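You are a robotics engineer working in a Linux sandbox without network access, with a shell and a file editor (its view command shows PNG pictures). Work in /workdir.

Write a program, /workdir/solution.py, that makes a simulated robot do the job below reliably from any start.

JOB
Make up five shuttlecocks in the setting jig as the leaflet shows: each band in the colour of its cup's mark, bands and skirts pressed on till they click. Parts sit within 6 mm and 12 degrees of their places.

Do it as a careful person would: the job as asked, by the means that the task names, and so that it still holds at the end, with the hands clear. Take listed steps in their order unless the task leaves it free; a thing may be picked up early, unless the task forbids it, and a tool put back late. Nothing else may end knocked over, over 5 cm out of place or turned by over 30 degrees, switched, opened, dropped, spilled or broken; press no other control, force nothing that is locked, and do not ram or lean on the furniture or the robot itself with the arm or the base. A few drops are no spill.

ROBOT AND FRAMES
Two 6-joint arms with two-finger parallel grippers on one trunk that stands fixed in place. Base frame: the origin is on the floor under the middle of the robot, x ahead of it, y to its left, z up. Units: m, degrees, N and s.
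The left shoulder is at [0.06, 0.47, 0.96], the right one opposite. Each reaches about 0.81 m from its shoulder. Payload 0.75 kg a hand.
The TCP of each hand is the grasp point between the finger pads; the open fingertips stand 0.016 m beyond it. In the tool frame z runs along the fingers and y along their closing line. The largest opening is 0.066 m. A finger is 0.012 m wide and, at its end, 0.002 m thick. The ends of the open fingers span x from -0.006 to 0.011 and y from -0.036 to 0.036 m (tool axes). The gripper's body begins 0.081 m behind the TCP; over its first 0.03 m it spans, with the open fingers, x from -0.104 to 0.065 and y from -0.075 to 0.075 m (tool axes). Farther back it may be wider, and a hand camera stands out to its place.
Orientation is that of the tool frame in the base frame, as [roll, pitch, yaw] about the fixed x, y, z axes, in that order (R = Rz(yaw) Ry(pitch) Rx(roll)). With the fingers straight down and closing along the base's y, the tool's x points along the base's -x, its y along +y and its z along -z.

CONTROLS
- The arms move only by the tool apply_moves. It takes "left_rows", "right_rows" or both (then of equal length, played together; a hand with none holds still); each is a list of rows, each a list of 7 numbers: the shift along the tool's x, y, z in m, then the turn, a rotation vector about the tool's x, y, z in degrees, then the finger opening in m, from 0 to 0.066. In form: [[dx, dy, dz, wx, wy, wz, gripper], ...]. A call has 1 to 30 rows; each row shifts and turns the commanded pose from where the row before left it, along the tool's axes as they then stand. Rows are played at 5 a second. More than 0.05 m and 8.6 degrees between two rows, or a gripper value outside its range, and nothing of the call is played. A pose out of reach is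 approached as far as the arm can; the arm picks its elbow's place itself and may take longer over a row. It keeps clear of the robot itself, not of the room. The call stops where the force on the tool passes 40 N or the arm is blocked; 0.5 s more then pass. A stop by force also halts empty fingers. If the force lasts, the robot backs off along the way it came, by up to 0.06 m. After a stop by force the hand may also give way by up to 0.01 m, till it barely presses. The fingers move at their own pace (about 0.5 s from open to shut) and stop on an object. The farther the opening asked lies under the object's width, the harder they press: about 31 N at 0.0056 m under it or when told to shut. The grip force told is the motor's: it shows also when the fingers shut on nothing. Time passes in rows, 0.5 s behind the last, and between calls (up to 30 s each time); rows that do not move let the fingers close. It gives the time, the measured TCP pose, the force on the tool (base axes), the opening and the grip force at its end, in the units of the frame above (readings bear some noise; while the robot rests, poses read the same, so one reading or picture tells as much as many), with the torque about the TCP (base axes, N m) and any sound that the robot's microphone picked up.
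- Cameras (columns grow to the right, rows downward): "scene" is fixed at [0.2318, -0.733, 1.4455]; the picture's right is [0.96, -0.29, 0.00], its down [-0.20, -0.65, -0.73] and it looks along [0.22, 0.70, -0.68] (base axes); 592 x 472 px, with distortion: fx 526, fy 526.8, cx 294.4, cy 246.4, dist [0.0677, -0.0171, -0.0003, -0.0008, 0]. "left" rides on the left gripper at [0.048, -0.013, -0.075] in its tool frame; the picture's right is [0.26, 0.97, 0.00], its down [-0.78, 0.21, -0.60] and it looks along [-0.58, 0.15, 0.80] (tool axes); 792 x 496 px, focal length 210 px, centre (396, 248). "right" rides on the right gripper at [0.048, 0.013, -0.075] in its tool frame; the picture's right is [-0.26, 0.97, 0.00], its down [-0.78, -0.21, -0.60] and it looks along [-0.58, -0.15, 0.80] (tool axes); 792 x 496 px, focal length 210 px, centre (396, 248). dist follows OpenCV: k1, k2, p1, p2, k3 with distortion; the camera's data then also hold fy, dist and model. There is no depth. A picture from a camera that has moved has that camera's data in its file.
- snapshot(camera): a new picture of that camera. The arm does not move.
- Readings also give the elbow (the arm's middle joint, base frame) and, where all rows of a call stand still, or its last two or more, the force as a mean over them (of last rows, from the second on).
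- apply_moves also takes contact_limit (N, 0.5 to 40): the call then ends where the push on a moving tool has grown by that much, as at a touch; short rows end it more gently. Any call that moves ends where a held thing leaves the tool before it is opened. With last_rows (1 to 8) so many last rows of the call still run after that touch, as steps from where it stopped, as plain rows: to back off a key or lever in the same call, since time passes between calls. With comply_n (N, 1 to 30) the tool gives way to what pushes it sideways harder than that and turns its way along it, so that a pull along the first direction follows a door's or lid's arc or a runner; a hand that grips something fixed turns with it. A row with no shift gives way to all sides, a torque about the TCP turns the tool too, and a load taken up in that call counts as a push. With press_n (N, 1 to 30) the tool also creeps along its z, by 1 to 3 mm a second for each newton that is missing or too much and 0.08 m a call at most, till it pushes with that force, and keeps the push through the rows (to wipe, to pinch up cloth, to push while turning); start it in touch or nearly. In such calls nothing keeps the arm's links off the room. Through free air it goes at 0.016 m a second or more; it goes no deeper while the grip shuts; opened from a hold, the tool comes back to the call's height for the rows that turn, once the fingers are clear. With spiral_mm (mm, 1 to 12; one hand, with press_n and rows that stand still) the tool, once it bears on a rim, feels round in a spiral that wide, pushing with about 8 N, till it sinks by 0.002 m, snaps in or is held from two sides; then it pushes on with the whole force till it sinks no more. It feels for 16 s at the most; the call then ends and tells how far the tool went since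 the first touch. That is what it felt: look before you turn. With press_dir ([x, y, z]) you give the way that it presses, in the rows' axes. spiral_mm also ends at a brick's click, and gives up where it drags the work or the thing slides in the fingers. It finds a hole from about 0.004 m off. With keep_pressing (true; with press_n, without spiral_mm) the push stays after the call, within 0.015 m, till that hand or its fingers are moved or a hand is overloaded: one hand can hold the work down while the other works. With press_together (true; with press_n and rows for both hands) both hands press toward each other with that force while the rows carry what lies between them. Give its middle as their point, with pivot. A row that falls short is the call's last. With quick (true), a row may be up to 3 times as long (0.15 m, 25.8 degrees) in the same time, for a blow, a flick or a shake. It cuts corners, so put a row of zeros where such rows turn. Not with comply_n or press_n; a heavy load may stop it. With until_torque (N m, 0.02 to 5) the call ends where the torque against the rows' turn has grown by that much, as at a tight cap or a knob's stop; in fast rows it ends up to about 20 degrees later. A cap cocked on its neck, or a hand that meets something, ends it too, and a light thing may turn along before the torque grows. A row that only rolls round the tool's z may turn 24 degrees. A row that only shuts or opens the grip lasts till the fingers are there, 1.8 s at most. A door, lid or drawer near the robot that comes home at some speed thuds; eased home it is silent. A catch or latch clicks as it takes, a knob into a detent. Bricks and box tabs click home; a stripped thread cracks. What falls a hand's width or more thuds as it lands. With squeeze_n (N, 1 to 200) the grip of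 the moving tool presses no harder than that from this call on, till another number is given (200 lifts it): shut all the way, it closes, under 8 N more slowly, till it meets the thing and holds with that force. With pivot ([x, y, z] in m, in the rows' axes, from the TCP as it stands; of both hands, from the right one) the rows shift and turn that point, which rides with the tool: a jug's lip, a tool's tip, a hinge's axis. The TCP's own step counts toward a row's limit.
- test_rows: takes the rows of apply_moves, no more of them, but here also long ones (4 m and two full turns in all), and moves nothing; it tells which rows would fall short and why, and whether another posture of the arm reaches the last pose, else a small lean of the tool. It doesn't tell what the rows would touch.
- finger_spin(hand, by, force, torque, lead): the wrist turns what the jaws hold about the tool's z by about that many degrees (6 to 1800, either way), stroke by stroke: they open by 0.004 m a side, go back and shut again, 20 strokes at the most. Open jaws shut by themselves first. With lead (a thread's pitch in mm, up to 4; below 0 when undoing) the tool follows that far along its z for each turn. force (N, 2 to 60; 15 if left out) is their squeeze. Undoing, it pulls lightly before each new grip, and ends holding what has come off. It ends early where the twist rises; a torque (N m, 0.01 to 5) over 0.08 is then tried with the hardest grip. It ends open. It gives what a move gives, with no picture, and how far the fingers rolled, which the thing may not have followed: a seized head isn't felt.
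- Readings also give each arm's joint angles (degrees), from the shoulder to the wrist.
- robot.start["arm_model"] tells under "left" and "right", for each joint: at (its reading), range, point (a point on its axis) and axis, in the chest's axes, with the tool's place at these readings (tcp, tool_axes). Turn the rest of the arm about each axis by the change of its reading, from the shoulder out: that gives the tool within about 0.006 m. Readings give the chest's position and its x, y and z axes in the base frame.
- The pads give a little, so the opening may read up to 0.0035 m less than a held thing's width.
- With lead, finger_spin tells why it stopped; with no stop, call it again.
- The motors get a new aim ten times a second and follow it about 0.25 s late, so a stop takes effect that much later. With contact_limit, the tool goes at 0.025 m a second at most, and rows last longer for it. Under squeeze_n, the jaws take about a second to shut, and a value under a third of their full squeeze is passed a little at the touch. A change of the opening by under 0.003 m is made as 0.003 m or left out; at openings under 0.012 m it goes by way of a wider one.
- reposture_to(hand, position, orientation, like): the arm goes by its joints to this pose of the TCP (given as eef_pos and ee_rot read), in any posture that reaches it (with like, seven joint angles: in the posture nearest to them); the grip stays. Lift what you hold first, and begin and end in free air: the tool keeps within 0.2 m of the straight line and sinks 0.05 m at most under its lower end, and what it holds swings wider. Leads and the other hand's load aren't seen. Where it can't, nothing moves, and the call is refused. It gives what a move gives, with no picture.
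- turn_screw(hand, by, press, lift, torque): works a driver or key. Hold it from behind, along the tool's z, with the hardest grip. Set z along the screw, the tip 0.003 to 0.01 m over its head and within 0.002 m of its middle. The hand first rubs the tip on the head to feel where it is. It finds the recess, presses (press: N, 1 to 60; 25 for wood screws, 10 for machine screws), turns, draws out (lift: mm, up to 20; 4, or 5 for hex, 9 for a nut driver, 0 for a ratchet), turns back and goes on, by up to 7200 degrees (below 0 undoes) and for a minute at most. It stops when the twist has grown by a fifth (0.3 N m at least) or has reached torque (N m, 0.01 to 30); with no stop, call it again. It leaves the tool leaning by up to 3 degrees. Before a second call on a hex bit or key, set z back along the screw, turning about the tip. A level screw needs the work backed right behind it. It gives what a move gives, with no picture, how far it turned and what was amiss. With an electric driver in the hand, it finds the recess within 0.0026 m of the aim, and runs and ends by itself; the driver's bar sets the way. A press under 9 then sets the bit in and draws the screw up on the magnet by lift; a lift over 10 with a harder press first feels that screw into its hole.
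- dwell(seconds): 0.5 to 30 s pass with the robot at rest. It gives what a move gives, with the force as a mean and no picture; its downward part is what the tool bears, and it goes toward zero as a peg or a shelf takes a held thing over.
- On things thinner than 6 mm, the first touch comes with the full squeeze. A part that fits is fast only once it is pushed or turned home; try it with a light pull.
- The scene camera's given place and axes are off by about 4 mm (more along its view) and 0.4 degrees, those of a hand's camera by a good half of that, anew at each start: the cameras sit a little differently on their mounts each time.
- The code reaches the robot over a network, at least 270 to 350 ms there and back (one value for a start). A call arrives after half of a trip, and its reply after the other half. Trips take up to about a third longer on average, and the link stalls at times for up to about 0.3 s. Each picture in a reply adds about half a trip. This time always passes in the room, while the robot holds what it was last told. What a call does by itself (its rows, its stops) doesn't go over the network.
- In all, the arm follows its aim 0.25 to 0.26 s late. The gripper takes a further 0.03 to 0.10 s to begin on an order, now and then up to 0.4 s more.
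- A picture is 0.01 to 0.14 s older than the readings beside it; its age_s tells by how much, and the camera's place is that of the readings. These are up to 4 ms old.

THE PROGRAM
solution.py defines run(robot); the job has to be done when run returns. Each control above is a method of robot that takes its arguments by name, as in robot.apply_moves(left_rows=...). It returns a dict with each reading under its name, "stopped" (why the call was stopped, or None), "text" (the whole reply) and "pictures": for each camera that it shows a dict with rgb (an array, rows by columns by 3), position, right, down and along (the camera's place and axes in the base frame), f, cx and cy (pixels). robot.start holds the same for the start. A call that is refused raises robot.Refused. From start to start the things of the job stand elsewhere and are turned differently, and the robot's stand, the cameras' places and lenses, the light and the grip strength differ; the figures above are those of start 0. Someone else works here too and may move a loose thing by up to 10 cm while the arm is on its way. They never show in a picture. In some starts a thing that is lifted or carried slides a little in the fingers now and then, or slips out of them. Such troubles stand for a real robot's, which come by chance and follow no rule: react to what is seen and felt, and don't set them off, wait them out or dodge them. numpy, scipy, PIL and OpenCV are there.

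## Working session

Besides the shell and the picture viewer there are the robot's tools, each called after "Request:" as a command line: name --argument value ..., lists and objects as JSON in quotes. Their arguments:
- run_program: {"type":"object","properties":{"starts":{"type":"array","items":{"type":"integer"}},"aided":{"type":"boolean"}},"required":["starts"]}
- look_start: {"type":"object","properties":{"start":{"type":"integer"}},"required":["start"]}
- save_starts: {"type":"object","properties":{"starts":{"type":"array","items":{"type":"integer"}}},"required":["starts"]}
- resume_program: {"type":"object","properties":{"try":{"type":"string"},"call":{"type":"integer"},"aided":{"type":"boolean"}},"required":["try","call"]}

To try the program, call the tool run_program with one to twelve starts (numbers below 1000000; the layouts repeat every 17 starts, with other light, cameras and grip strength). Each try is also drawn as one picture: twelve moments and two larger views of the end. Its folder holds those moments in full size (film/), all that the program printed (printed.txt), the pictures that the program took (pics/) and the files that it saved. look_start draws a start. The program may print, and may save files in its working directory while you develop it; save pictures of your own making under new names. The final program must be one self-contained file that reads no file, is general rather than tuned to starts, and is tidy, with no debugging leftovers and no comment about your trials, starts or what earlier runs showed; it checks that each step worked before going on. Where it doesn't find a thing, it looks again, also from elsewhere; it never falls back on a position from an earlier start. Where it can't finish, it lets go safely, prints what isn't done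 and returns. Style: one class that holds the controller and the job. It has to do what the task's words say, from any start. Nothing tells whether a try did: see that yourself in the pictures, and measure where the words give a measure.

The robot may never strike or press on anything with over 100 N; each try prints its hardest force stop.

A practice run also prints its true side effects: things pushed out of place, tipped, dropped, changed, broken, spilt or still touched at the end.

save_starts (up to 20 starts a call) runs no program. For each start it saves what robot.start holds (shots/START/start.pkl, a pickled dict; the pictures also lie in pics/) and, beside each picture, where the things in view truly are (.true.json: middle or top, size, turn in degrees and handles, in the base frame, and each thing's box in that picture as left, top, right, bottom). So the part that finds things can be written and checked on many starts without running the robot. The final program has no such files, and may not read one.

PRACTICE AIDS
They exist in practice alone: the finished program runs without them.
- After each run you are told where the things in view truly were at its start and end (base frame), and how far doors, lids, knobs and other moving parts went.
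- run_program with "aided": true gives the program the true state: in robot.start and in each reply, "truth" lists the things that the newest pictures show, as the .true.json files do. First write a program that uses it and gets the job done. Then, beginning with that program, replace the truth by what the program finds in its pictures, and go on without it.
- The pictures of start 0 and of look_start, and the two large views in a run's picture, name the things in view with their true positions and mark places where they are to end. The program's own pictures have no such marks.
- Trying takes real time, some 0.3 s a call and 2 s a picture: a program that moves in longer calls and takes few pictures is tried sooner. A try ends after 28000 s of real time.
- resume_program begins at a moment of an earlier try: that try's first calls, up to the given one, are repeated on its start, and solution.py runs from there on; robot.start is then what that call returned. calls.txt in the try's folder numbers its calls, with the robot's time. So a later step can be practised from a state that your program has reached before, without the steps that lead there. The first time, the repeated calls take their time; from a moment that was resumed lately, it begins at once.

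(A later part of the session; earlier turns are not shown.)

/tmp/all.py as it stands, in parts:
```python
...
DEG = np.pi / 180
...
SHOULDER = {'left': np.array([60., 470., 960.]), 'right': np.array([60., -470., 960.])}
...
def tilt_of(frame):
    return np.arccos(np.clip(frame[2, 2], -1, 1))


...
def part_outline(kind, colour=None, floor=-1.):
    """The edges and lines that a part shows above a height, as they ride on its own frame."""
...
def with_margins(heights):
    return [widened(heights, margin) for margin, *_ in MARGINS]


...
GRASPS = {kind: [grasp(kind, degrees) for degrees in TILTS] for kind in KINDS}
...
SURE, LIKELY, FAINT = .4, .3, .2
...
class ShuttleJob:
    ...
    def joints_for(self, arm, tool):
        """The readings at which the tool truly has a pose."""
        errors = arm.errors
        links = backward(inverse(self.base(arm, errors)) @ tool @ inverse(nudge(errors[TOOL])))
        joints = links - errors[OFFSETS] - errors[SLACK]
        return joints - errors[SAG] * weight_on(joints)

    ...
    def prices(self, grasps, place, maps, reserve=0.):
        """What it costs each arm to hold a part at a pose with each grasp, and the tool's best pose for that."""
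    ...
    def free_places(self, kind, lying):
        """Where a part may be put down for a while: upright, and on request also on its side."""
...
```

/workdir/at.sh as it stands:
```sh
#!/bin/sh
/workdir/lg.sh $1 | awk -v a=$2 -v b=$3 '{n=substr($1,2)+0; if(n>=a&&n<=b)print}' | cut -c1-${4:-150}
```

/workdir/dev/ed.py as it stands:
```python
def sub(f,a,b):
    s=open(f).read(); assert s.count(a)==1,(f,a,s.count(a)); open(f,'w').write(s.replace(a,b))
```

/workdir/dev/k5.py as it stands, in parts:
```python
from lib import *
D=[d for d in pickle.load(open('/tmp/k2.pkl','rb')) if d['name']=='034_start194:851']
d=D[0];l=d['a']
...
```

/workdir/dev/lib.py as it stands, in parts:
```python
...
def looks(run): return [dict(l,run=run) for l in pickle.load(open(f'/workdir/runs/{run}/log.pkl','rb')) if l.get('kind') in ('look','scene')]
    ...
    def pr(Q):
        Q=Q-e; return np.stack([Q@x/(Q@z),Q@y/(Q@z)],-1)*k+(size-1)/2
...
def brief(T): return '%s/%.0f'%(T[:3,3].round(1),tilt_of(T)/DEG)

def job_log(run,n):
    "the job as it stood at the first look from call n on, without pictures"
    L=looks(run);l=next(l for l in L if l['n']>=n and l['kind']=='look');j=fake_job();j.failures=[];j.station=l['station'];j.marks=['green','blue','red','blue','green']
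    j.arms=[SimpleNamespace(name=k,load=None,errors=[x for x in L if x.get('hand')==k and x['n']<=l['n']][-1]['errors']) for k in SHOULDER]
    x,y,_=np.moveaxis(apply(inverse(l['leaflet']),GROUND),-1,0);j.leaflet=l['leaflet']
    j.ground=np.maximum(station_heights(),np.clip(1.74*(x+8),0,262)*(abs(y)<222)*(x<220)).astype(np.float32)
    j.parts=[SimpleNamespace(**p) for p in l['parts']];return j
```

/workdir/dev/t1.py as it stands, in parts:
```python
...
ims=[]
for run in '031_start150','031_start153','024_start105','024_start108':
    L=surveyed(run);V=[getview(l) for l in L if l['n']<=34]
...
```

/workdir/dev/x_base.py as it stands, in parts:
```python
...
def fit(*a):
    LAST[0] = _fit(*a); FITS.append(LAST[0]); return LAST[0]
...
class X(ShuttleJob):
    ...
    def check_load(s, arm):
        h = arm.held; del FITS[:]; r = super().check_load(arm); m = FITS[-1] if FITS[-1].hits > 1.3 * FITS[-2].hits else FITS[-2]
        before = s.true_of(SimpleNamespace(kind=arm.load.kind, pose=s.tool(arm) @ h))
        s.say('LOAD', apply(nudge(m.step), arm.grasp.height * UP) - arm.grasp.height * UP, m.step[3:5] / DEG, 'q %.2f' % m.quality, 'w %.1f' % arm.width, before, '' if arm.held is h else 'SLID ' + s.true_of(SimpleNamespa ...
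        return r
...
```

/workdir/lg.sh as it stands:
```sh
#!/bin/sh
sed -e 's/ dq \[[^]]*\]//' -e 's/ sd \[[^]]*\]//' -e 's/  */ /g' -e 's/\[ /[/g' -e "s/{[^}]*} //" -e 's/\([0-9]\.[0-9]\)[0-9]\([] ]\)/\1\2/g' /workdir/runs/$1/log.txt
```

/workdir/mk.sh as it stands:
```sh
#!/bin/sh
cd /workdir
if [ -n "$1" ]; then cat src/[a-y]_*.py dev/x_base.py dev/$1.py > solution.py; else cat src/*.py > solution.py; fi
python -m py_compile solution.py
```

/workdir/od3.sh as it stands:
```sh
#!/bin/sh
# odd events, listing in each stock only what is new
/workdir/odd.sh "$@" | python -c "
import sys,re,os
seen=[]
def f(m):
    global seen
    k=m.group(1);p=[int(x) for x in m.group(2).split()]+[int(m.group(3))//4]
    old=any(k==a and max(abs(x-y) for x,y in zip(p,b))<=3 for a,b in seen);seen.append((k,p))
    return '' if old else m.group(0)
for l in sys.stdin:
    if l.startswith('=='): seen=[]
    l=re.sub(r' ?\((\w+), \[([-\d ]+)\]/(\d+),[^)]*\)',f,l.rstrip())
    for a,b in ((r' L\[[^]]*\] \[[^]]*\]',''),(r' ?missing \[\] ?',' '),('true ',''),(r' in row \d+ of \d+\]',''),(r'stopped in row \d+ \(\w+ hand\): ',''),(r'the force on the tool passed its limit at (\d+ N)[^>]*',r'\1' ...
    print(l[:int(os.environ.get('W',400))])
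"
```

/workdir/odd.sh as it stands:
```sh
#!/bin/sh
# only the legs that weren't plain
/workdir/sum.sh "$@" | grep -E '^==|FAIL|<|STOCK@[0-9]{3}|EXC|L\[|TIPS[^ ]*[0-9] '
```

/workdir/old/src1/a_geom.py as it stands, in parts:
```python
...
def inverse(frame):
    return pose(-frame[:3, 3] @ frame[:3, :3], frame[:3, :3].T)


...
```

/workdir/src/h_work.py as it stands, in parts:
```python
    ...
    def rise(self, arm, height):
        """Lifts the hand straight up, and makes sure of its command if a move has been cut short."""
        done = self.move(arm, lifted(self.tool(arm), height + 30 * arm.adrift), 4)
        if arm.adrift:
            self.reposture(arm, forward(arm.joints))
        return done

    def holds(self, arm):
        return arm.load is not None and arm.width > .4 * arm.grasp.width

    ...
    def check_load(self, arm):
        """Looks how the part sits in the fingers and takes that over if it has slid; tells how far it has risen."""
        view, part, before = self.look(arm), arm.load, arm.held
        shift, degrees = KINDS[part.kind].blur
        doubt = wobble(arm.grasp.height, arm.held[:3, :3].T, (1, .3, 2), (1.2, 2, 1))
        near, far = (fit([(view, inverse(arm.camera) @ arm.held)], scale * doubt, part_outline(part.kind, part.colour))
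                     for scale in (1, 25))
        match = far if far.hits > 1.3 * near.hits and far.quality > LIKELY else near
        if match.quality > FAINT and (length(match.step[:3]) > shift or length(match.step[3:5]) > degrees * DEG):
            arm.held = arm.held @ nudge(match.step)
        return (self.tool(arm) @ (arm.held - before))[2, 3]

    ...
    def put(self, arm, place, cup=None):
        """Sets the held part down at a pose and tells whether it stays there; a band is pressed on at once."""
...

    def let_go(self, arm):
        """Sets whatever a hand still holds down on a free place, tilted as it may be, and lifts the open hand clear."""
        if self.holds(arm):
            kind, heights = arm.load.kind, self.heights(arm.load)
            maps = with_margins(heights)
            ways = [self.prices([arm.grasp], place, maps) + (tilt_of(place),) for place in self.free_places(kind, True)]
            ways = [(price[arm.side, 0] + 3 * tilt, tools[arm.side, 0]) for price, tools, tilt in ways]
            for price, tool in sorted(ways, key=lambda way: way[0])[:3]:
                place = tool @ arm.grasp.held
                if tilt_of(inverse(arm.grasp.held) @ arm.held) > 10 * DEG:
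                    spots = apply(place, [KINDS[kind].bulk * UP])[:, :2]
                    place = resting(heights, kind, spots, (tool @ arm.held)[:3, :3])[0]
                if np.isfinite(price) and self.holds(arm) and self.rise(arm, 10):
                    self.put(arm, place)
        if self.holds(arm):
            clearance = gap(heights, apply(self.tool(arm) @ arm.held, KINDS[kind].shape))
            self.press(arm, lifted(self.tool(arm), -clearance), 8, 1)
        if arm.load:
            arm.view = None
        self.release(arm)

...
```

```bash
cd /workdir/dev && export OMP_NUM_THREADS=1; python - <<'EOF'
from ed import sub
f='../src/h_work.py'
s=open(f).read()
a=s.index('    def let_go'); b=s.index('        if self.holds(arm):\n            clearance')
s=s[:a]+'''    def let_go(self, arm):
        """Sets whatever a hand still holds down on a free place, and lifts the open hand clear."""
        if self.holds(arm):
            kind, heights, grasp = arm.load.kind, self.heights(arm.load), copy(arm.grasp)
            maps, grasp.held = with_margins(heights), arm.held
            ways = [self.prices([grasp], place, maps) + (tilt_of(place),) for place in self.free_places(kind, True)]
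            ways = [(price[arm.side, 0] + 3 * tilt, tools[arm.side, 0] @ grasp.held) for price, tools, tilt in ways]
            for price, place in sorted(ways, key=lambda way: way[0])[:3]:
                if np.isfinite(price) and self.holds(arm) and self.rise(arm, 10):
                    self.put(arm, place)
'''+s[b:]
open(f,'w').write(s)
sub(f,'''        near, far = (fit([(view, inverse(arm.camera) @ arm.held)], scale * doubt, part_outline(part.kind, part.colour))
                     for scale in (1, 25))
''','''        sight, outline = (view, inverse(arm.camera) @ arm.held), part_outline(part.kind, part.colour)
        *close, far = (fit([sight], scale * doubt, outline) for scale in (1, .3, 25))
        near = max(close, key=lambda match: match.hits)
''')
sub('x_base.py',"m = FITS[-1] if FITS[-1].hits > 1.3 * FITS[-2].hits else FITS[-2]","m = max(FITS[-3:-1], key=lambda m: m.hits); m = FITS[-1] if FITS[-1].hits > 1.3 * m.hits and FITS[-1].quality > LIKELY else m")
EOF
cat > k6.py <<'EOF'
from lib import *
for run,n in (('024_start115',877),('031_start150',1119),('031_start152',529),('034_start194',781),('034_start194',325),('033_start169',741),('033_start177',760),('032_start170',190)):
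    l=[l for l in looks(run) if l['n']<=n+2 and l.get('load')][-1];j=job_log(run,l['n']);side=list(SHOULDER).index(l['hand']);arm=j.arms[side]
    arm.load=next(p for p in j.parts if np.allclose(p.pose,l['load']['pose']));kind=arm.load.kind
    g=copy(min(GRASPS[kind],key=lambda g:abs(g.held-l['held'])[:3,:3].sum()));g.held=l['held'];maps=with_margins(j.heights(arm.load));t=time.time()
    ways=[j.prices([g],p,maps)+(tilt_of(p),) for p in j.free_places(kind,True)]
    ways=sorted([(pr[side,0]+3*ti,T[side,0]) for pr,T,ti in ways],key=lambda w:w[0])[:3]
    print(run,l['n'],kind,'%.1fs'%(time.time()-t),[('%.1f'%p,brief(T@g.held),str((j.joints_for(arm,T)/DEG).round())) for p,T in ways])
EOF
python k6.py
```

```text
024_start115 877 cone 0.1s [('2.0', '[57.  0.  0.]/0', '[50. 63. 52. -2. 24. 12.]'), ('2.3', '[ 220. -240.    0.]/0', '[ 21.  60.  58.  25.  24. -26.]'), ('2.4', '[ 57. -25.   0.]/0', '[ 45.  60.  59.  26.  23. -27.]')]
031_start150 1119 band 0.2s [('0.9', '[  57. -350.   -0.]/0', '[ 9. 51. 86.  5. 73.  4.]'), ('0.9', '[  57. -200.   -0.]/0', '[33. 60. 68. -1. 82. -5.]'), ('1.0', '[  57. -175.   -0.]/0', '[36. 62. 63.  0. 85. -3.]')]
031_start152 529 cork 0.2s [('3.0', '[-0. 24.  6.]/0', '[-54.  51.  83.  44.  27. -65.]'), ('3.4', '[-0. 72.  6.]/0', '[-54.  50.  84.  46.  40. -87.]'), ('3.6', '[ -0. 120.   6.]/0', '[ -52.   51.   82.   41.   51. -102.]')]
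034_start194 781 skirt 0.1s [('2.5', '[130.   20.   25.6]/0', '[-36.  58.  56. -10.  31.  -7.]'), ('4.2', '[130.  104.   25.6]/0', '[-40.  57.  58.  35.  51. -97.]'), ('4.7', '[ 20. 392.   7.]/0', '[ 13.  40.  96. -43.  60. 110.]')]
034_start194 325 cork 0.2s [('4.1', '[ -0. 120.   6.]/0', '[ -52.   57.   73.   37.   65. -121.]'), ('4.3', '[ -0. 168.   6.]/0', '[ -48.   55.   77.   35.   67. -127.]'), ('4.4', '[ -0. 216.   6.]/0', '[ -43.   53.   80.   32.   69. -133.]')]
033_start169 731 skirt 0.1s [('1.5', '[130.   20.   25.6]/0', '[-39.  57.  57.   3.  31.  -5.]'), ('2.3', '[200. 392.   7.]/0', '[  2.  48.  78. -32.  25.  53.]'), ('2.6', '[130.  104.   25.6]/0', '[-41.  54.  62.  36.  47. -72.]')]
033_start177 750 skirt 0.1s [('0.1', '[ 20. 392.   7.]/0', '[ -3.  30. 103.  -2.  38.  -2.]'), ('0.1', '[ 65. 308.   7.]/0', '[-13.  38.  89.  -3.  45.   0.]'), ('0.1', '[110. 392.   7.]/0', '[-2. 43. 80. -2. 49. -1.]')]
032_start170 187 skirt 0.1s [('0.0', '[ 20. 392.   7.]/0', '[-13.  28. 107.   0.  46.  -4.]'), ('0.3', '[130.  188.   25.6]/0', '[-32.  56.  52.   0.  72.   1.]'), ('inf', '[   7.5 -350.    10.9]/72', '[-54.  91.  12. -60. 118. -66.]')]
```

```bash
cd /workdir
./mk.sh x6 && awk 'length>120' src/*.py
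```

```text
(no output)
```

Request:
run_program --starts '[207,211,200,203,204,198,210,195]'

```text
start 207: the program ran to its end; ended at 2626 s after 1033 calls; force stops 1, the hardest at 40 N; side effects: none; picture: runs/035_start207/film.png
truly, at the start (base frame, m): blank cork middle [0.435, 0.266, 0.757], turned -90.0 degrees; setting cone middle [0.669, 0.176, 0.775], turned 62.0 degrees; blank cork middle [0.435, 0.218, 0.757], turned -90.0 degrees; setting cone middle [0.377, -0.277, 0.775], turned 101.0 degrees; blank cork middle [0.435, 0.17, 0.757], turned -90.0 degrees; setting cone middle [0.663, -0.051, 0.775], turned 115.0 degrees; blank cork middle [0.435, 0.122, 0.757], turned -90.0 degrees; setting cone middle [0.692, -0.276, 0.775], turned 158.0 degrees; blank cork middle [0.435, 0.074, 0.757], turned -90.0 degrees; setting cone middle [0.45, -0.324, 0.775], turned -146.0 degrees; green speed band middle [0.435, -0.12, 0.759], turned 90.0 degrees; glued skirt middle [0.5, 0.358, 0.781], turned 90.0 degrees; blue speed band middle [0.435, -0.024, 0.759], turned 90.0 degrees; glued skirt middle [0.59, 0.358, 0.781], turned 90.0 degrees; red speed band middle [0.435, -0.216, 0.759], turned 90.0 degrees; glued skirt middle [0.455, 0.442, 0.781], turned 90.0 degrees
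truly, at the end (base frame, m): setting cone middle [0.565, 0.238, 0.817], turned 61.0 degrees; setting cone middle [0.566, -0.097, 0.817], turned 114.0 degrees; setting cone middle [0.565, 0.154, 0.817], turned 99.0 degrees; setting cone middle [0.565, 0.07, 0.817], turned -142.0 degrees; setting cone middle [0.565, -0.014, 0.816], turned -36.0 degrees; glued skirt middle [0.565, 0.154, 0.799], turned 94.0 degrees; blue speed band middle [0.565, 0.154, 0.768], turned -178.0 degrees; glued skirt middle [0.565, 0.07, 0.799], turned 63.0 degrees; glued skirt middle [0.565, 0.238, 0.799], turned 65.0 degrees; glued skirt middle [0.565, -0.098, 0.799], turned 119.0 degrees; green speed band middle [0.565, 0.238, 0.768], turned 138.0 degrees; glued skirt middle [0.565, -0.014, 0.799], turned 90.0 degrees; used frame middle [0.486, -0.513, 0.757], turned 70.0 degrees; used cork middle [0.477, -0.538, 0.753], turned 70.0 degrees; used cork middle [0.595, -0.468, 0.753], turned -55.0 degrees; used cork middle [0.452, -0.617, 0.753], turned -70.0 degrees
All five shuttlecocks are made up.
calls 1033 clock 2625.9 cpu 149 real 2529 MB 354

start 211: the program ran to its end; ended at 7903 s after 2563 calls; force stops 1, the hardest at 40 N; side effects: none; picture: runs/035_start211/film.png
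truly, at the start (base frame, m): blank cork middle [0.435, 0.266, 0.757], turned -90.0 degrees; setting cone middle [0.376, 0.033, 0.775], turned -13.0 degrees; blank cork middle [0.435, 0.218, 0.757], turned -90.0 degrees; setting cone middle [0.598, -0.274, 0.775], turned -154.0 degrees; blank cork middle [0.435, 0.17, 0.757], turned -90.0 degrees; setting cone middle [0.695, -0.171, 0.775], turned -97.0 degrees; blank cork middle [0.435, 0.122, 0.757], turned -90.0 degrees; setting cone middle [0.606, -0.173, 0.775], turned -11.0 degrees; blank cork middle [0.435, 0.074, 0.759], turned -177.0 degrees; setting cone middle [0.51, -0.152, 0.775], turned 100.0 degrees; green speed band middle [0.435, -0.12, 0.759], turned 90.0 degrees; glued skirt middle [0.5, 0.358, 0.781], turned 90.0 degrees; blue speed band middle [0.435, -0.024, 0.759], turned 90.0 degrees; glued skirt middle [0.59, 0.358, 0.781], turned 90.0 degrees; red speed band middle [0.435, -0.216, 0.759], turned 90.0 degrees; glued skirt middle [0.455, 0.442, 0.781], turned 90.0 degrees
truly, at the end (base frame, m): setting cone middle [0.566, 0.238, 0.817], turned 34.0 degrees; blank cork middle [0.565, 0.154, 0.76], turned -132.0 degrees; setting cone middle [0.598, -0.274, 0.775], turned -154.0 degrees; blank cork middle [0.565, -0.014, 0.76], turned -90.0 degrees; setting cone middle [0.695, -0.171, 0.775], turned -97.0 degrees; blank cork middle [0.565, 0.07, 0.76], turned -87.0 degrees; setting cone middle [0.606, -0.173, 0.775], turned -11.0 degrees; blank cork middle [0.565, -0.098, 0.76], turned -156.0 degrees; setting cone middle [0.51, -0.152, 0.775], turned 100.0 degrees; green speed band middle [0.435, -0.12, 0.759], turned 90.0 degrees; glued skirt middle [0.5, 0.358, 0.781], turned 90.0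 degrees; blue speed band middle [0.565, 0.154, 0.768], turned 161.0 degrees; glued skirt middle [0.59, 0.358, 0.781], turned 90.0 degrees; red speed band middle [0.565, 0.07, 0.768], turned 95.0 degrees; glued skirt middle [0.565, 0.238, 0.799], turned -142.0 degrees; blue speed band middle [0.565, -0.014, 0.768], turned -99.0 degrees
Not done: the band of cup 4, the band of cup 5, the skirt of cup 5, the skirt of cup 4, the skirt of cup 3, the skirt of cup 2, the cone of cup 2, the cone of cup 3, the cone of cup 4, the cone of cup 5.
RuntimeError('no band could be fitted in cup 4')
calls 2563 clock 7903.3 cpu 1775 real 9271 MB 505

start 200: the program ran to its end; ended at 6088 s after 2142 calls; force stops 3, the hardest at 61 N; side effects: none; picture: runs/035_start200/film.png
truly, at the start (base frame, m): blank cork middle [0.434, 0.279, 0.763], turned 32.0 degrees; setting cone middle [0.675, -0.302, 0.775], turned 64.0 degrees; blank cork middle [0.435, 0.218, 0.757], turned -90.0 degrees; setting cone middle [0.68, -0.107, 0.775], turned -76.0 degrees; blank cork middle [0.435, 0.17, 0.757], turned -90.0 degrees; setting cone middle [0.563, -0.18, 0.775], turned -37.0 degrees; blank cork middle [0.435, 0.122, 0.757], turned -90.0 degrees; setting cone middle [0.505, -0.069, 0.775], turned -140.0 degrees; blank cork middle [0.435, 0.074, 0.757], turned -90.0 degrees; setting cone middle [0.553, -0.309, 0.775], turned -8.0 degrees; green speed band middle [0.435, -0.12, 0.759], turned 90.0 degrees; glued skirt middle [0.5, 0.358, 0.781], turned 90.0 degrees; blue speed band middle [0.435, -0.024, 0.759], turned 90.0 degrees; glued skirt middle [0.59, 0.358, 0.781], turned 90.0 degrees; red speed band middle [0.435, -0.216, 0.759], turned 90.0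 degrees; glued skirt middle [0.455, 0.442, 0.781], turned 90.0 degrees
truly, at the end (base frame, m): setting cone middle [0.565, -0.014, 0.816], turned 89.0 degrees; setting cone middle [0.565, -0.098, 0.817], turned -148.0 degrees; setting cone middle [0.565, 0.154, 0.816], turned -13.0 degrees; setting cone middle [0.565, 0.238, 0.816], turned -106.0 degrees; setting cone middle [0.565, 0.07, 0.817], turned 29.0 degrees; green speed band middle [0.565, -0.098, 0.768], turned 70.0 degrees; glued skirt middle [0.565, 0.154, 0.799], turned 99.0 degrees; glued skirt middle [0.565, 0.07, 0.799], turned 61.0 degrees; glued skirt middle [0.565, 0.238, 0.799], turned 66.0 degrees; blue speed band middle [0.565, -0.014, 0.768], turned 5.0 degrees; glued skirt middle [0.565, -0.098, 0.799], turned 128.0 degrees; green speed band middle [0.565, 0.238, 0.768], turned 138.0 degrees; glued skirt middle [0.565, -0.014, 0.799], turned -9.0 degrees; used frame middle [0.486, -0.513, 0.757], turned 70.0 degrees; used cork middle [0.477, -0.538, 0.753], turned 70.0 degrees; used cork middle [0.595, -0.468, 0.753], turned -55.0 degrees
All five shuttlecocks are made up.
calls 2142 clock 6087.6 cpu 632 real 6066 MB 359

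start 203: the program ran to its end; ended at 4136 s after 1251 calls; force stops 0; side effects: none; picture: runs/035_start203/film.png
truly, at the start (base frame, m): blank cork middle [0.437, 0.279, 0.763], turned -173.0 degrees; setting cone middle [0.583, -0.367, 0.775], turned -59.0 degrees; blank cork middle [0.435, 0.218, 0.757], turned -90.0 degrees; setting cone middle [0.489, -0.016, 0.775], turned 92.0 degrees; blank cork middle [0.435, 0.17, 0.757], turned -90.0 degrees; setting cone middle [0.665, -0.076, 0.775], turned -167.0 degrees; blank cork middle [0.435, 0.122, 0.757], turned -90.0 degrees; setting cone middle [0.688, -0.367, 0.775], turned -131.0 degrees; blank cork middle [0.435, 0.074, 0.757], turned -90.0 degrees; setting cone middle [0.587, -0.23, 0.775], turned -128.0 degrees; green speed band middle [0.435, -0.12, 0.759], turned 90.0 degrees; glued skirt middle [0.5, 0.358, 0.781], turned 90.0 degrees; blue speed band middle [0.435, -0.024, 0.759], turned 90.0 degrees; glued skirt middle [0.59, 0.358, 0.781], turned 90.0 degrees; red speed band middle [0.435, -0.216, 0.759], turned 90.0 degrees; glued skirt middle [0.455, 0.442, 0.781], turned 90.0 degrees
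truly, at the end (base frame, m): setting cone middle [0.583, -0.367, 0.775], turned -59.0 degrees; blank cork middle [0.565, 0.154, 0.76], turned -112.0 degrees; setting cone middle [0.566, 0.238, 0.816], turned 119.0 degrees; blank cork middle [0.565, -0.098, 0.76], turned -126.0 degrees; setting cone middle [0.491, -0.349, 0.775], turned -83.0 degrees; blank cork middle [0.569, -0.017, 0.775], turned 84.0 degrees; setting cone middle [0.688, -0.367, 0.775], turned -131.0 degrees; blank cork middle [0.565, 0.07, 0.759], turned -71.0 degrees; setting cone middle [0.587, -0.23, 0.775], turned -128.0 degrees; green speed band middle [0.435, -0.12, 0.759], turned 90.0 degrees; glued skirt middle [0.5, 0.358, 0.781], turned 90.0 degrees; blue speed band middle [0.565, 0.154, 0.768], turned 172.0 degrees; glued skirt middle [0.59, 0.358, 0.781], turned 90.0 degrees; red speed band middle [0.565, 0.07, 0.768], turned 96.0 degrees; glued skirt middle [0.565, 0.238, 0.799], turned 66.0 degrees; blue speed band middle [0.564, -0.014, 0.767], turned -101.0 degrees
Not done: the cork of cup 4, the band of cup 4, the band of cup 5, the skirt of cup 5, the skirt of cup 4, the skirt of cup 3, the skirt of cup 2, the cone of cup 2, the cone of cup 3, the cone of cup 4, the cone of cup 5.
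RuntimeError('no cork could be fitted in cup 4')
calls 1251 clock 4136.0 cpu 1167 real 4557 MB 407

start 204: the program ran to its end; ended at 2328 s after 925 calls; force stops 0; side effects: none; picture: runs/035_start204/film.png
truly, at the start (base frame, m): blank cork middle [0.385, 0.216, 0.757], turned -90.0 degrees; setting cone middle [0.596, -0.178, 0.775], turned 155.0 degrees; blank cork middle [0.385, 0.168, 0.757], turned -90.0 degrees; setting cone middle [0.568, -0.29, 0.775], turned -10.0 degrees; blank cork middle [0.385, 0.12, 0.757], turned -90.0 degrees; setting cone middle [0.45, -0.42, 0.775], turned -102.0 degrees; blank cork middle [0.385, 0.072, 0.757], turned -90.0 degrees; setting cone middle [0.446, -0.029, 0.775], turned -48.0 degrees; blank cork middle [0.385, 0.024, 0.757], turned -90.0 degrees; setting cone middle [0.497, -0.321, 0.775], turned -50.0 degrees; green speed band middle [0.385, -0.17, 0.759], turned 90.0 degrees; glued skirt middle [0.478, 0.265, 0.76], turned 47.0 degrees; blue speed band middle [0.385, -0.074, 0.759], turned 90.0 degrees; glued skirt middle [0.54, 0.308, 0.781], turned 90.0 degrees; red speed band middle [0.385, -0.266, 0.759], turned 90.0 degrees; glued skirt middle [0.405, 0.392, 0.781], turned 90.0 degrees
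truly, at the end (base frame, m): setting cone middle [0.515, -0.148, 0.816], turned -169.0 degrees; setting cone middle [0.515, -0.064, 0.816], turned -67.0 degrees; setting cone middle [0.515, 0.188, 0.816], turned -36.0 degrees; setting cone middle [0.515, 0.104, 0.816], turned -27.0 degrees; glued skirt middle [0.515, 0.02, 0.799], turned 130.0 degrees; blue speed band middle [0.515, 0.104, 0.768], turned 172.0 degrees; glued skirt middle [0.515, 0.104, 0.799], turned 58.0 degrees; glued skirt middle [0.515, 0.188, 0.799], turned 63.0 degrees; glued skirt middle [0.515, -0.064, 0.799], turned 151.0 degrees; green speed band middle [0.515, 0.188, 0.768], turned 102.0 degrees; glued skirt middle [0.515, -0.148, 0.799], turned 35.0 degrees; used frame middle [0.436, -0.563, 0.757], turned 70.0 degrees; used cork middle [0.427, -0.588, 0.753], turned 70.0 degrees; used cork middle [0.545, -0.518, 0.753], turned -55.0 degrees; used frame middle [0.56, -0.539, 0.757], turned -55.0 degrees; red tape gun middle [0.514, 0.584, 0.769], turned 10.0 degrees
All five shuttlecocks are made up.
calls 925 clock 2327.8 cpu 98 real 2271 MB 357

start 198: the program ran to its end; ended at 2844 s after 1094 calls; force stops 0; side effects: none; picture: runs/035_start198/film.png
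truly, at the start (base frame, m): blank cork middle [0.385, 0.216, 0.757], turned -90.0 degrees; setting cone middle [0.699, -0.345, 0.775], turned 23.0 degrees; blank cork middle [0.385, 0.168, 0.757], turned -90.0 degrees; setting cone middle [0.452, -0.296, 0.775], turned 135.0 degrees; blank cork middle [0.385, 0.12, 0.757], turned -90.0 degrees; setting cone middle [0.554, -0.229, 0.775], turned -142.0 degrees; blank cork middle [0.385, 0.072, 0.757], turned -90.0 degrees; setting cone middle [0.709, -0.42, 0.775], turned -35.0 degrees; blank cork middle [0.385, 0.024, 0.757], turned -90.0 degrees; setting cone middle [0.568, -0.316, 0.775], turned -35.0 degrees; green speed band middle [0.385, -0.17, 0.759], turned 90.0 degrees; glued skirt middle [0.45, 0.308, 0.781], turned 90.0 degrees; blue speed band middle [0.385, -0.074, 0.759], turned 90.0 degrees; glued skirt middle [0.54, 0.308, 0.781], turned 90.0 degrees; red speed band middle [0.385, -0.266, 0.759], turned 90.0 degrees; glued skirt middle [0.405, 0.392, 0.781], turned 90.0 degrees
truly, at the end (base frame, m): setting cone middle [0.515, 0.02, 0.816], turned 58.0 degrees; setting cone middle [0.515, 0.104, 0.817], turned 156.0 degrees; setting cone middle [0.515, 0.188, 0.817], turned -90.0 degrees; setting cone middle [0.516, -0.148, 0.816], turned 1.0 degrees; setting cone middle [0.515, -0.064, 0.816], turned -18.0 degrees; green speed band middle [0.515, -0.148, 0.768], turned 76.0 degrees; glued skirt middle [0.515, -0.064, 0.799], turned -26.0 degrees; blue speed band middle [0.515, 0.104, 0.768], turned 163.0 degrees; glued skirt middle [0.515, 0.104, 0.799], turned 41.0 degrees; red speed band middle [0.515, 0.02, 0.768], turned -154.0 degrees; glued skirt middle [0.515, 0.188, 0.799],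 turned 71.0 degrees; blue speed band middle [0.515, -0.064, 0.768], turned 103.0 degrees; glued skirt middle [0.515, 0.02, 0.799], turned 51.0 degrees; green speed band middle [0.515, 0.188, 0.768], turned 29.0 degrees; glued skirt middle [0.515, -0.148, 0.799], turned 23.0 degrees; used frame middle [0.436, -0.563, 0.757], turned 70.0 degrees
All five shuttlecocks are made up.
calls 1094 clock 2843.9 cpu 165 real 2746 MB 357

start 210: the program ran to its end; ended at 2256 s after 955 calls; force stops 0; side effects: none; picture: runs/035_start210/film.png
truly, at the start (base frame, m): blank cork middle [0.335, 0.116, 0.757], turned -90.0 degrees; setting cone middle [0.281, -0.227, 0.775], turned -133.0 degrees; blank cork middle [0.335, 0.068, 0.757], turned -90.0 degrees; setting cone middle [0.552, -0.266, 0.775], turned -66.0 degrees; blank cork middle [0.335, 0.02, 0.757], turned -90.0 degrees; setting cone middle [0.419, -0.324, 0.775], turned -157.0 degrees; blank cork middle [0.335, -0.028, 0.757], turned -90.0 degrees; setting cone middle [0.57, -0.087, 0.775], turned 148.0 degrees; blank cork middle [0.335, -0.076, 0.757], turned -90.0 degrees; setting cone middle [0.331, -0.504, 0.775], turned 104.0 degrees; green speed band middle [0.335, -0.27, 0.759], turned 90.0 degrees; glued skirt middle [0.4, 0.208, 0.781], turned 90.0 degrees; blue speed band middle [0.335, -0.174, 0.759], turned 90.0 degrees; glued skirt middle [0.49, 0.208, 0.781], turned 90.0 degrees; red speed band middle [0.335, -0.366, 0.759], turned 90.0 degrees; glued skirt middle [0.355, 0.292, 0.781], turned 90.0 degrees
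truly, at the end (base frame, m): setting cone middle [0.465, -0.08, 0.816], turned -133.0 degrees; setting cone middle [0.465, 0.004, 0.816], turned -18.0 degrees; setting cone middle [0.465, -0.164, 0.816], turned -145.0 degrees; setting cone middle [0.465, 0.088, 0.817], turned 148.0 degrees; setting cone middle [0.465, -0.248, 0.816], turned 140.0 degrees; green speed band middle [0.465, -0.248, 0.768], turned 75.0 degrees; glued skirt middle [0.465, 0.004, 0.799], turned 50.0 degrees; blue speed band middle [0.465, 0.004, 0.768], turned 87.0 degrees; glued skirt middle [0.465, -0.164, 0.799], turned -2.0 degrees; red speed band middle [0.465, -0.08, 0.768], turned 126.0 degrees; glued skirt middle [0.465, 0.088, 0.799], turned 86.0 degrees; blue speed band middle [0.465, -0.164, 0.768], turned 102.0 degrees; glued skirt middle [0.465, -0.08, 0.799], turned -7.0 degrees; green speed band middle [0.465, 0.088, 0.768], turned 69.0 degrees; glued skirt middle [0.465, -0.248, 0.799], turned -3.0 degrees; red tape gun middle [0.464, 0.484, 0.769], turned 10.0 degrees
All five shuttlecocks are made up.
calls 955 clock 2255.4 cpu 78 real 2215 MB 359

start 195: the program ran to its end; ended at 2274 s after 928 calls; force stops 1, the hardest at 40 N; side effects: none; picture: runs/035_start195/film.png
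truly, at the start (base frame, m): blank cork middle [0.335, 0.166, 0.757], turned -90.0 degrees; setting cone middle [0.418, -0.378, 0.775], turned -89.0 degrees; blank cork middle [0.335, 0.118, 0.757], turned -90.0 degrees; setting cone middle [0.295, -0.371, 0.775], turned -168.0 degrees; blank cork middle [0.336, 0.071, 0.758], turned -104.0 degrees; setting cone middle [0.276, -0.292, 0.775], turned -120.0 degrees; blank cork middle [0.335, 0.022, 0.757], turned -90.0 degrees; setting cone middle [0.495, -0.304, 0.775], turned 169.0 degrees; blank cork middle [0.335, -0.026, 0.757], turned -90.0 degrees; setting cone middle [0.717, -0.416, 0.775], turned 83.0 degrees; green speed band middle [0.335, -0.22, 0.759], turned 90.0 degrees; glued skirt middle [0.4, 0.258, 0.781], turned 90.0 degrees; blue speed band middle [0.335, -0.124, 0.759], turned 90.0 degrees; glued skirt middle [0.49, 0.258, 0.781], turned 90.0 degrees; red speed band middle [0.335, -0.316, 0.759], turned 90.0 degrees; glued skirt middle [0.355, 0.342, 0.781], turned 90.0 degrees
truly, at the end (base frame, m): setting cone middle [0.465, -0.198, 0.817], turned -156.0 degrees; setting cone middle [0.465, -0.114, 0.817], turned -108.0 degrees; setting cone middle [0.465, 0.138, 0.816], turned -132.0 degrees; setting cone middle [0.465, 0.054, 0.816], turned 131.0 degrees; green speed band middle [0.465, -0.198, 0.768], turned 77.0 degrees; glued skirt middle [0.465, 0.054, 0.799], turned 63.0 degrees; blue speed band middle [0.465, 0.054, 0.768], turned 174.0 degrees; glued skirt middle [0.465, -0.03, 0.799], turned 71.0 degrees; red speed band middle [0.465, -0.03, 0.768], turned 127.0 degrees; glued skirt middle [0.465, 0.138, 0.799], turned 85.0 degrees; blue speed band middle [0.465, -0.114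, 0.768], turned 106.0 degrees; glued skirt middle [0.465, -0.114, 0.799], turned 151.0 degrees; green speed band middle [0.465, 0.138, 0.768], turned 68.0 degrees; glued skirt middle [0.465, -0.198, 0.799], turned 37.0 degrees; red tape gun middle [0.464, 0.534, 0.769], turned 10.0 degrees; used cork middle [0.495, -0.568, 0.753], turned -55.0 degrees
All five shuttlecocks are made up.
calls 928 clock 2273.8 cpu 109 real 2283 MB 355
```

```bash
cd /workdir && grep -c 'heard: snap' runs/035_*/log.txt && W=300 ./od3.sh $(ls runs | grep ^035)
```

```text
runs/035_start195/log.txt:10
runs/035_start198/log.txt:10
runs/035_start200/log.txt:10
runs/035_start203/log.txt:4
runs/035_start204/log.txt:10
runs/035_start207/log.txt:10
runs/035_start210/log.txt:10
runs/035_start211/log.txt:4
== 035_start195
277 L cork [0 168 6] g8 <285 40 N> FAILED S@314 
== 035_start198
66 L band green [0 -122 16] g27 >0 <81 the held thing left the tool]> FAILED S@119 (band, [29 102 3]/17)
378 L band blue [0 -74 16] g27 >1 q0.7 P5.9/3 q0.7 P5.6/3 q0.7 P5.7/3 q0.7 P5.2/3 q0.7 P5.1/3 q0.7 P5.1/3 FAILED >[57 -25 0] q0.6 P0.9/3 ok S@512 (band, [59 -27 0]/0)
987 R cone [183 -316 0] g21 FAILED S@1016 
== 035_start200
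458 L band red [55 -76 0] g27 >2 q0.7 P-1.9/27 ok TIPS-0.5/27 L27 FAILED S@558 (band, [130 20 25]/0) TIPS-1.4/27 L28 FAILED S@624 
624 L band red [130 20 30]/180 g117 FAILED S@674 
674 L band red [130 20 30]/180 g117 >[57 -47 12] q0.8 P-0.9/3 FAILED S@736 (band, [57 -34 0]/0)
736 L band red [57 -34 0] g27 >2 q0.6 P-2.0/27 ok <793 42 N> TIPS-2.1/27 L29 FAILED S@833 <860 the held thing left the tool]> TIPS-1.7/27 L29 FAILED S@900 (band, [130 19 27]/20)
900 L band red [130 19 27]/20 g21 <911 the held thing left the tool]> FAILED <inspection failed> S@949 (cork, [131 20 8]/7)
949 L band red [129 22 29]/23 g15 >2 q0.6 <979 40 N> P-1.3/27 ok TIPS-1.4/27 L28 FAILED S@1044 TIPS0.0/27 L34 FAILED S@1101 (band, [116 -32 8]/0)
1101 L band red [116 -32 8] g27 >2 q0.7 P5.9/3 q0.7 P-1.1/27 ok TIPS-1.5/27 L27 FAILED S@1211 TIPS-1.0/27 L27 FAILED S@1272 
1272 L band red [130 20 30]/180 g117 >[57 27 12] q0.7 P-1.6/3 FAILED S@1339 (band, [58 36 0]/0)
1339 L band red [58 36 0] g21 >2 q0.7 P-1.7/27 ok TIPS-0.7/27 L34 FAILED S@1434 <1458 61 N> TIPS-1.0/27 L28 FAILED <1467 None [heard: thud]> <inspection failed> S@1504 (band, [-22 422 0]/0) (cork, [-24 363 8]/72)
== 035_start203
513 R band blue [0 -218 16] g33 >3 q0.7 P0.6/27 ok TIPS1.0/27 R40 FAILED S@611 (band, [130 -64 25]/0) TIPS0.7/27 R40 FAILED S@666 
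695 L band blue [56 -53 12]/75 g33 >3 q0.1 P4.9/3 q0.1 P-1.8/27 ok TIPS5.1/3 L41 FAILED S@801 (band, [123 -58 23]/60)
801 L band blue [123 -58 23]/60 g100 FAILED <inspection failed> S@848 (band, [-29 -247 11]/70) (cork, [125 -68 41]/138) S@887 (band, [130 -63 22]/30) S@926 
926 L band blue [127 -61 24]/38 g70 FAILED S@1015 (cork, [141 -71 37]/122)
1015 L cork [141 -71 37]/122 g70 FAILED S@1078 no-band S@1111 
1111 L band blue [129 -62 22]/30 g70 FAILED S@1163 
1163 L band blue [127 -64 22]/34 g85 FAILED S@1209 (band, [-29 -261 9]/69) S@1248 EXC
== 035_start204
752 R cone [183 -290 0] g15 FAILED S@782 
== 035_start207
89 R cone [228 -101 0] g48 FAILED S@119 
270 L cork [0 24 6] g21 <279 40 N> FAILED S@308 
308 L cork [0 72 6] g21 >2 q0.9 P6.4/3 q0.9 SLID P-0.7/3 ok
== 035_start210
98 L band green [56 73 0] g15 >0 q0.7 P6.2/3 q0.7 P6.3/3 q0.7 P6.2/3 q0.7 P-0.3/9! ok
== 035_start211
77 L band green [0 -122 16] g27 >0 q0.7 P7.1/3 q0.7 P1.0/9! ok
120 L skirt [20 392 7] g8 >0 q0.4 SLID P3.2/3 q0.5 SLID q0.4 P5.7/3 q0.5 SLID q0.4 SLID P1.0/3 q0.5 SLID FAILED S@211 (skirt, [202 221 8]/72) (cork, [-3 16 12]/62)
244 L skirt [58 249 9]/72 g33 >0 q0.4 SLID FAILED >[130 188 25] q0.4 SLID P0.2/3 q0.4 SLID ok S@318 (skirt, [130 188 25]/0) TIPS2.4/12! L8 ok
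658 R band blue [0 -218 16] g33 >3 q0.6 P-1.4/27 ok TIPS-0.5/27 R34 FAILED S@760 (band, [130 -64 25]/0) TIPS-0.7/27 R34 FAILED S@818 
818 R band blue [130 -64 30]/180 g117 FAILED S@867 
867 R band blue [130 -64 30]/180 g117 FAILED S@918 
918 L band blue [130 -64 30]/180 g117 FAILED S@970 
970 R band blue [130 -64 30]/180 g132 >[59 -402 12] q0.2 SLID P-0.8/3 FAILED S@1037 (band, [62 -411 0]/0)
1037 R band blue [62 -411 0] g33 >3 q0.2 P-1.8/27 ok TIPS1.7/27 <1117 40 N> L42 FAILED S@1154 TIPS-3.6/9 R40 FAILED <1189 None [heard: thud]> <inspection failed> S@1211 (band, [-66 -457 0]/0) (cork, [-23 -436 22]/180)
1274 R band blue [-66 -457 0] g33 >3 q0.2 P-1.2/27 ok TIPS0.5/27 L40 FAILED S@1371 TIPS-0.7/27 R41 FAILED S@1434 
1434 R band blue [130 -64 30]/180 g117 FAILED S@1479 
1479 R band blue [130 -64 30]/180 g132 >[57 -397 12] q0.5 P-0.2/3 FAILED S@1540 (band, [59 -383 0]/0)
1540 R band blue [59 -383 0] g27 >3 q0.5 SLID FAILED >[57 -400 -0] q0.5 SLID P2.0/3 ok S@1608 (band, [57 -399 0]/0)
1608 R band blue [57 -399 0] g33 >3 q0.7 P-3.2/27 ok TIPS0.8/24 <1678 the held thing left the tool]> R48 FAILED S@1713 TIPS-3.7/9 R33 FAILED <1750 None [heard: thud]> <inspection failed> S@1796 no-band (cork, [-53 -460 4]/43)
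1796 R cork [-53 -460 4]/43 g33 >3 q0.8 P5.0/3 q0.7 P4.5/3 q0.8 SLID P3.0/3 q0.8 P6.3/3 q0.8 SLID FAILED >[0 24 6] q0.8 P1.7/3 ok S@1963 no-band
1963 R cork [0 24 6] g33 >3 q0.8 P4.9/3 q0.8 P4.4/3 q0.8 P4.4/3 q0.8 P4.7/3 q0.8 P4.5/3 q0.8 P4.6/3 FAILED >[0 24 6] q0.8 P0.2/3 ok S@2154 no-band
2154 R cork [0 24 6] g33 >3 q0.7 P4.2/3 q0.7 P4.3/3 q0.7 P9.6/3 q0.7 P4.4/3 q0.6 P4.3/3 q0.7 P4.2/3 FAILED >[0 24 6] q0.7 P-0.2/3 ok S@2320 no-band
2320 R cork [0 24 6] g33 >3 q0.7 SLID P0.7/3 ok S@2386 
2386 R band blue [130 -64 30]/180 g132 >[57 -27 12] q0.2 P-0.9/3 FAILED <inspection failed> S@2502 no-band (cork, [61 7 0]/0)
2502 L cork [61 7 0] g33 >3 q0.8 P1.8/3 ok S@2560 EXC
```

```bash
cd /workdir && ./at.sh 035_start203 513 582 170 | grep -v ' look '
```

```text
[513] HOME L27 ok 
[513] PICK right band blue [0. -218. 16.]/0 grasp 33 q [27. 52. 81. 40. 53. -114.]
[514] go l at [-51.5 353.2 228. ] err [0.7 0.6 0.5] top 227 w 13.9
[516] go r at [1.4 -222.2 104.9] err [-0.2 -1.5 -0.8] top 229 w 38.0
[517] refine band [0. -218. 16.]/0 step [-0.1 -0.6 0. ] [4.4 2.6] q 0.84/59 
[518] go r at [-0.1 -221. 44.5] err [-1. 0.2 0. ] top 105 w 38.0
[519] refine band [0. -218. 16.]/0 step [-0.2 0.3 -1.2] [7.5 2.4] q 0.78/72 
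[520] go r at [1.4 -220.8 36.7] err [0.4 -0.2 0.1] top 44 w 38.0
[521] push 0 z 34.2 err [0.9 -0.8 -0.1] F [1. -0. 3.] w 38.0
[522] push 0 z 34.0 err [-0.1 -0.5 0.1] F [-4. 1. 3.] w 38.0
[523] grip r 0 w 26.7 4.0 at [0.7 -221. 32.8]
[524] grip r 0 w 26.4 32.3 at [0.7 -221. 32.8]
[525] go r at [-0.4 -221.9 42.2] err [-1.4 -0.3 -0.6] top 43 w 25.7
[525] PUT 3 [130. -64. 25.]/0 q [42. 73. 36. 3. 40. -14.]
[526] go r at [129.4 -65.6 63.5] err [1.3 -0.8 1.4] top 80 w 25.7
[527] LOAD [-0.6 -0.1 -1.3] [-0.2 -1.9] q 0.7 w 25.7 
[528] go r at [128.6 -66.2 54.5] err [0.5 -0.3 1.7] top 64 w 25.7
[529] push 0 z 51.1 err [-0.4 -0.2 -0.9] F [-17. -1. 2.] w 25.7
[530] push 0 z 47.2 err [-0.5 0.1 -1.6] F [-17. -0. 3.] w 25.7
[531] push 0 z 46.7 err [-0.1 -0. 0.9] F [-15. 0. 3.] w 25.7
[532] push 1 z 44.1 err [-0.2 0.1 -1.2] F [3. 0. 3.] w 25.7
[533] push 0 z 43.2 err [0.6 -0.1 0.5] F [-13. 1. 3.] w 25.7
[534] push 0 z 42.7 err [0.5 0.4 0.8] F [-7. -1. 4.] w 25.7
[535] push 1 z 42.7 err [0.5 0.4 1.4] F [-14. -1. 6.] w 25.7
[536] push 3 z 42.3 err [0.3 0. 1.1] F [6. -1. 6.] w 25.7
[537] push 6 z 42.3 err [0.8 0. 1.3] F [-12. 0. 11.] w 25.7
[538] push 9 z 42.1 err [1.4 -0.1 1.2] F [-1. 0. 14.] w 25.7
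[539] push 12 z 42.2 err [1. -0.2 1.5] F [1. -0. 17.] w 25.7
[540] push 15 z 42.4 err [0.3 -0.1 1.7] F [-11. -0. 20.] w 25.7
[541] push 18 z 42.3 err [0.9 -0.3 1.3] F [9. 0. 24.] w 25.7
[542] push 21 z 42.5 err [0.8 -0.2 1.5] F [11. 1. 26.] w 25.7
[543] push 24 z 42.4 err [0.7 -0.3 1.3] F [6. -0. 30.] w 25.7
[544] push 27 z 42.4 err [0.8 -0.4 1.4] F [-1. 0. 35.] w 25.7
[547] push 0 z 42.9 err [-1.4 0.3 0.5] F [22. -0. -6.] w 25.7
[547] PRESS 20 calls above 0.6 push 27 click False w 25.7
[548] grip r 38 w 37.6 0.1 at [127. -67.4 41.5]
[549] go r at [125.4 -69.1 56.7] err [-2.3 -0.1 -4.8] top 61 w 37.6
[549] PUT ok 
[550] go r at [125.2 -70.5 67.9] err [0.1 -0.7 0.1] top 68 w 22.8
[552] go r at [125. -69.5 56.7] err [0.7 0.2 1. ] top 68 w 22.8
[553] push 0 z 55.3 err [1. -0. 1.1] F [-6. -0. 3.] w 22.8
[554] push 0 z 54.2 err [0.8 -0.1 1.4] F [-3. 1. 3.] w 22.8
[555] push 0 z 51.5 err [-0.9 -0.1 -0.3] F [-3. 1. 2.] w 22.8
[556] push 0 z 50.8 err [-1.3 0.1 -0.4] F [-14. 1. 4.] w 22.8
[557] push 0 z 51.0 err [-0.6 0.7 -0. ] F [13. -0. -3.] w 22.8
[558] push 0 z 50.4 err [-1. -1.1 -0.7] F [-12. 0. 3.] w 22.8
[559] push 0 z 52.7 err [0.6 -0.3 1.6] F [-3. -1. -2.] w 22.8
[560] push 0 z 51.5 err [-0.1 -0.3 0.2] F [7. -1. -2.] w 22.8
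[561] push 0 z 48.8 err [-1.8 0.6 -1.3] F [-5. 1. 4.] w 22.8
[562] push 0 z 47.8 err [-0. 1.3 0.4] F [-14. 1. 3.] w 22.8
[563] push 0 z 47.0 err [-0.3 0.9 0.6] F [12. 0. -1.] w 22.8
[564] push 0 z 47.4 err [0.2 0.8 1.8] F [-8. 0. 4.] w 22.8
[565] push 1 z 47.1 err [0.3 1. 1.1] F [-1. -0. 4.] w 22.8
[566] push 3 z 46.5 err [-0.1 0.7 0.8] F [16. 1. 2.] w 22.8
[567] push 3 z 46.6 err [0.1 0.7 1.5] F [-12. 0. 7.] w 22.8
[568] push 6 z 46.4 err [0. 0.6 1.2] F [3. 2. 10.] w 22.8
[569] push 9 z 46.0 err [0.1 0.4 1. ] F [3. 0. 14.] w 22.8
[570] push 12 z 46.0 err [0.2 0.3 1.4] F [-4. 1. 17.] w 23.1
[571] push 15 z 45.8 err [0.3 0.5 1.2] F [3. 1. 19.] w 23.1
[572] push 18 z 45.6 err [0.4 0.4 1.2] F [2. -0. 25.] w 23.1
[573] push 21 z 45.8 err [0.3 0.4 1.6] F [-5. -0. 27.] w 23.1
[574] push 24 z 45.8 err [0.1 0.5 1.4] F [-4. 1. 28.] w 23.1
[575] push 27 z 45.8 err [0.1 0.3 1.4] F [0. -0. 33.] w 23.1
[577] push 0 z 45.6 err [-0.2 0.4 -0.2] F [-0. 1. -0.] w 23.1
[577] PRESS TIPS 26 calls above 1.0 push 27 click False w 23.1
[578] grip r 14 w 13.5 0.5 at [121.2 -66.3 47.7]
[579] go r at [120.3 -65.9 74.7] err [-0.4 1. 0.1] top 75 w 13.2
[580] HOME R40 FAILED 
[580] SURVEY
[581] go r at [-52.5 -450.1 230.8] err [-0.2 -0.6 -0.6] top 231 w 13.2
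```

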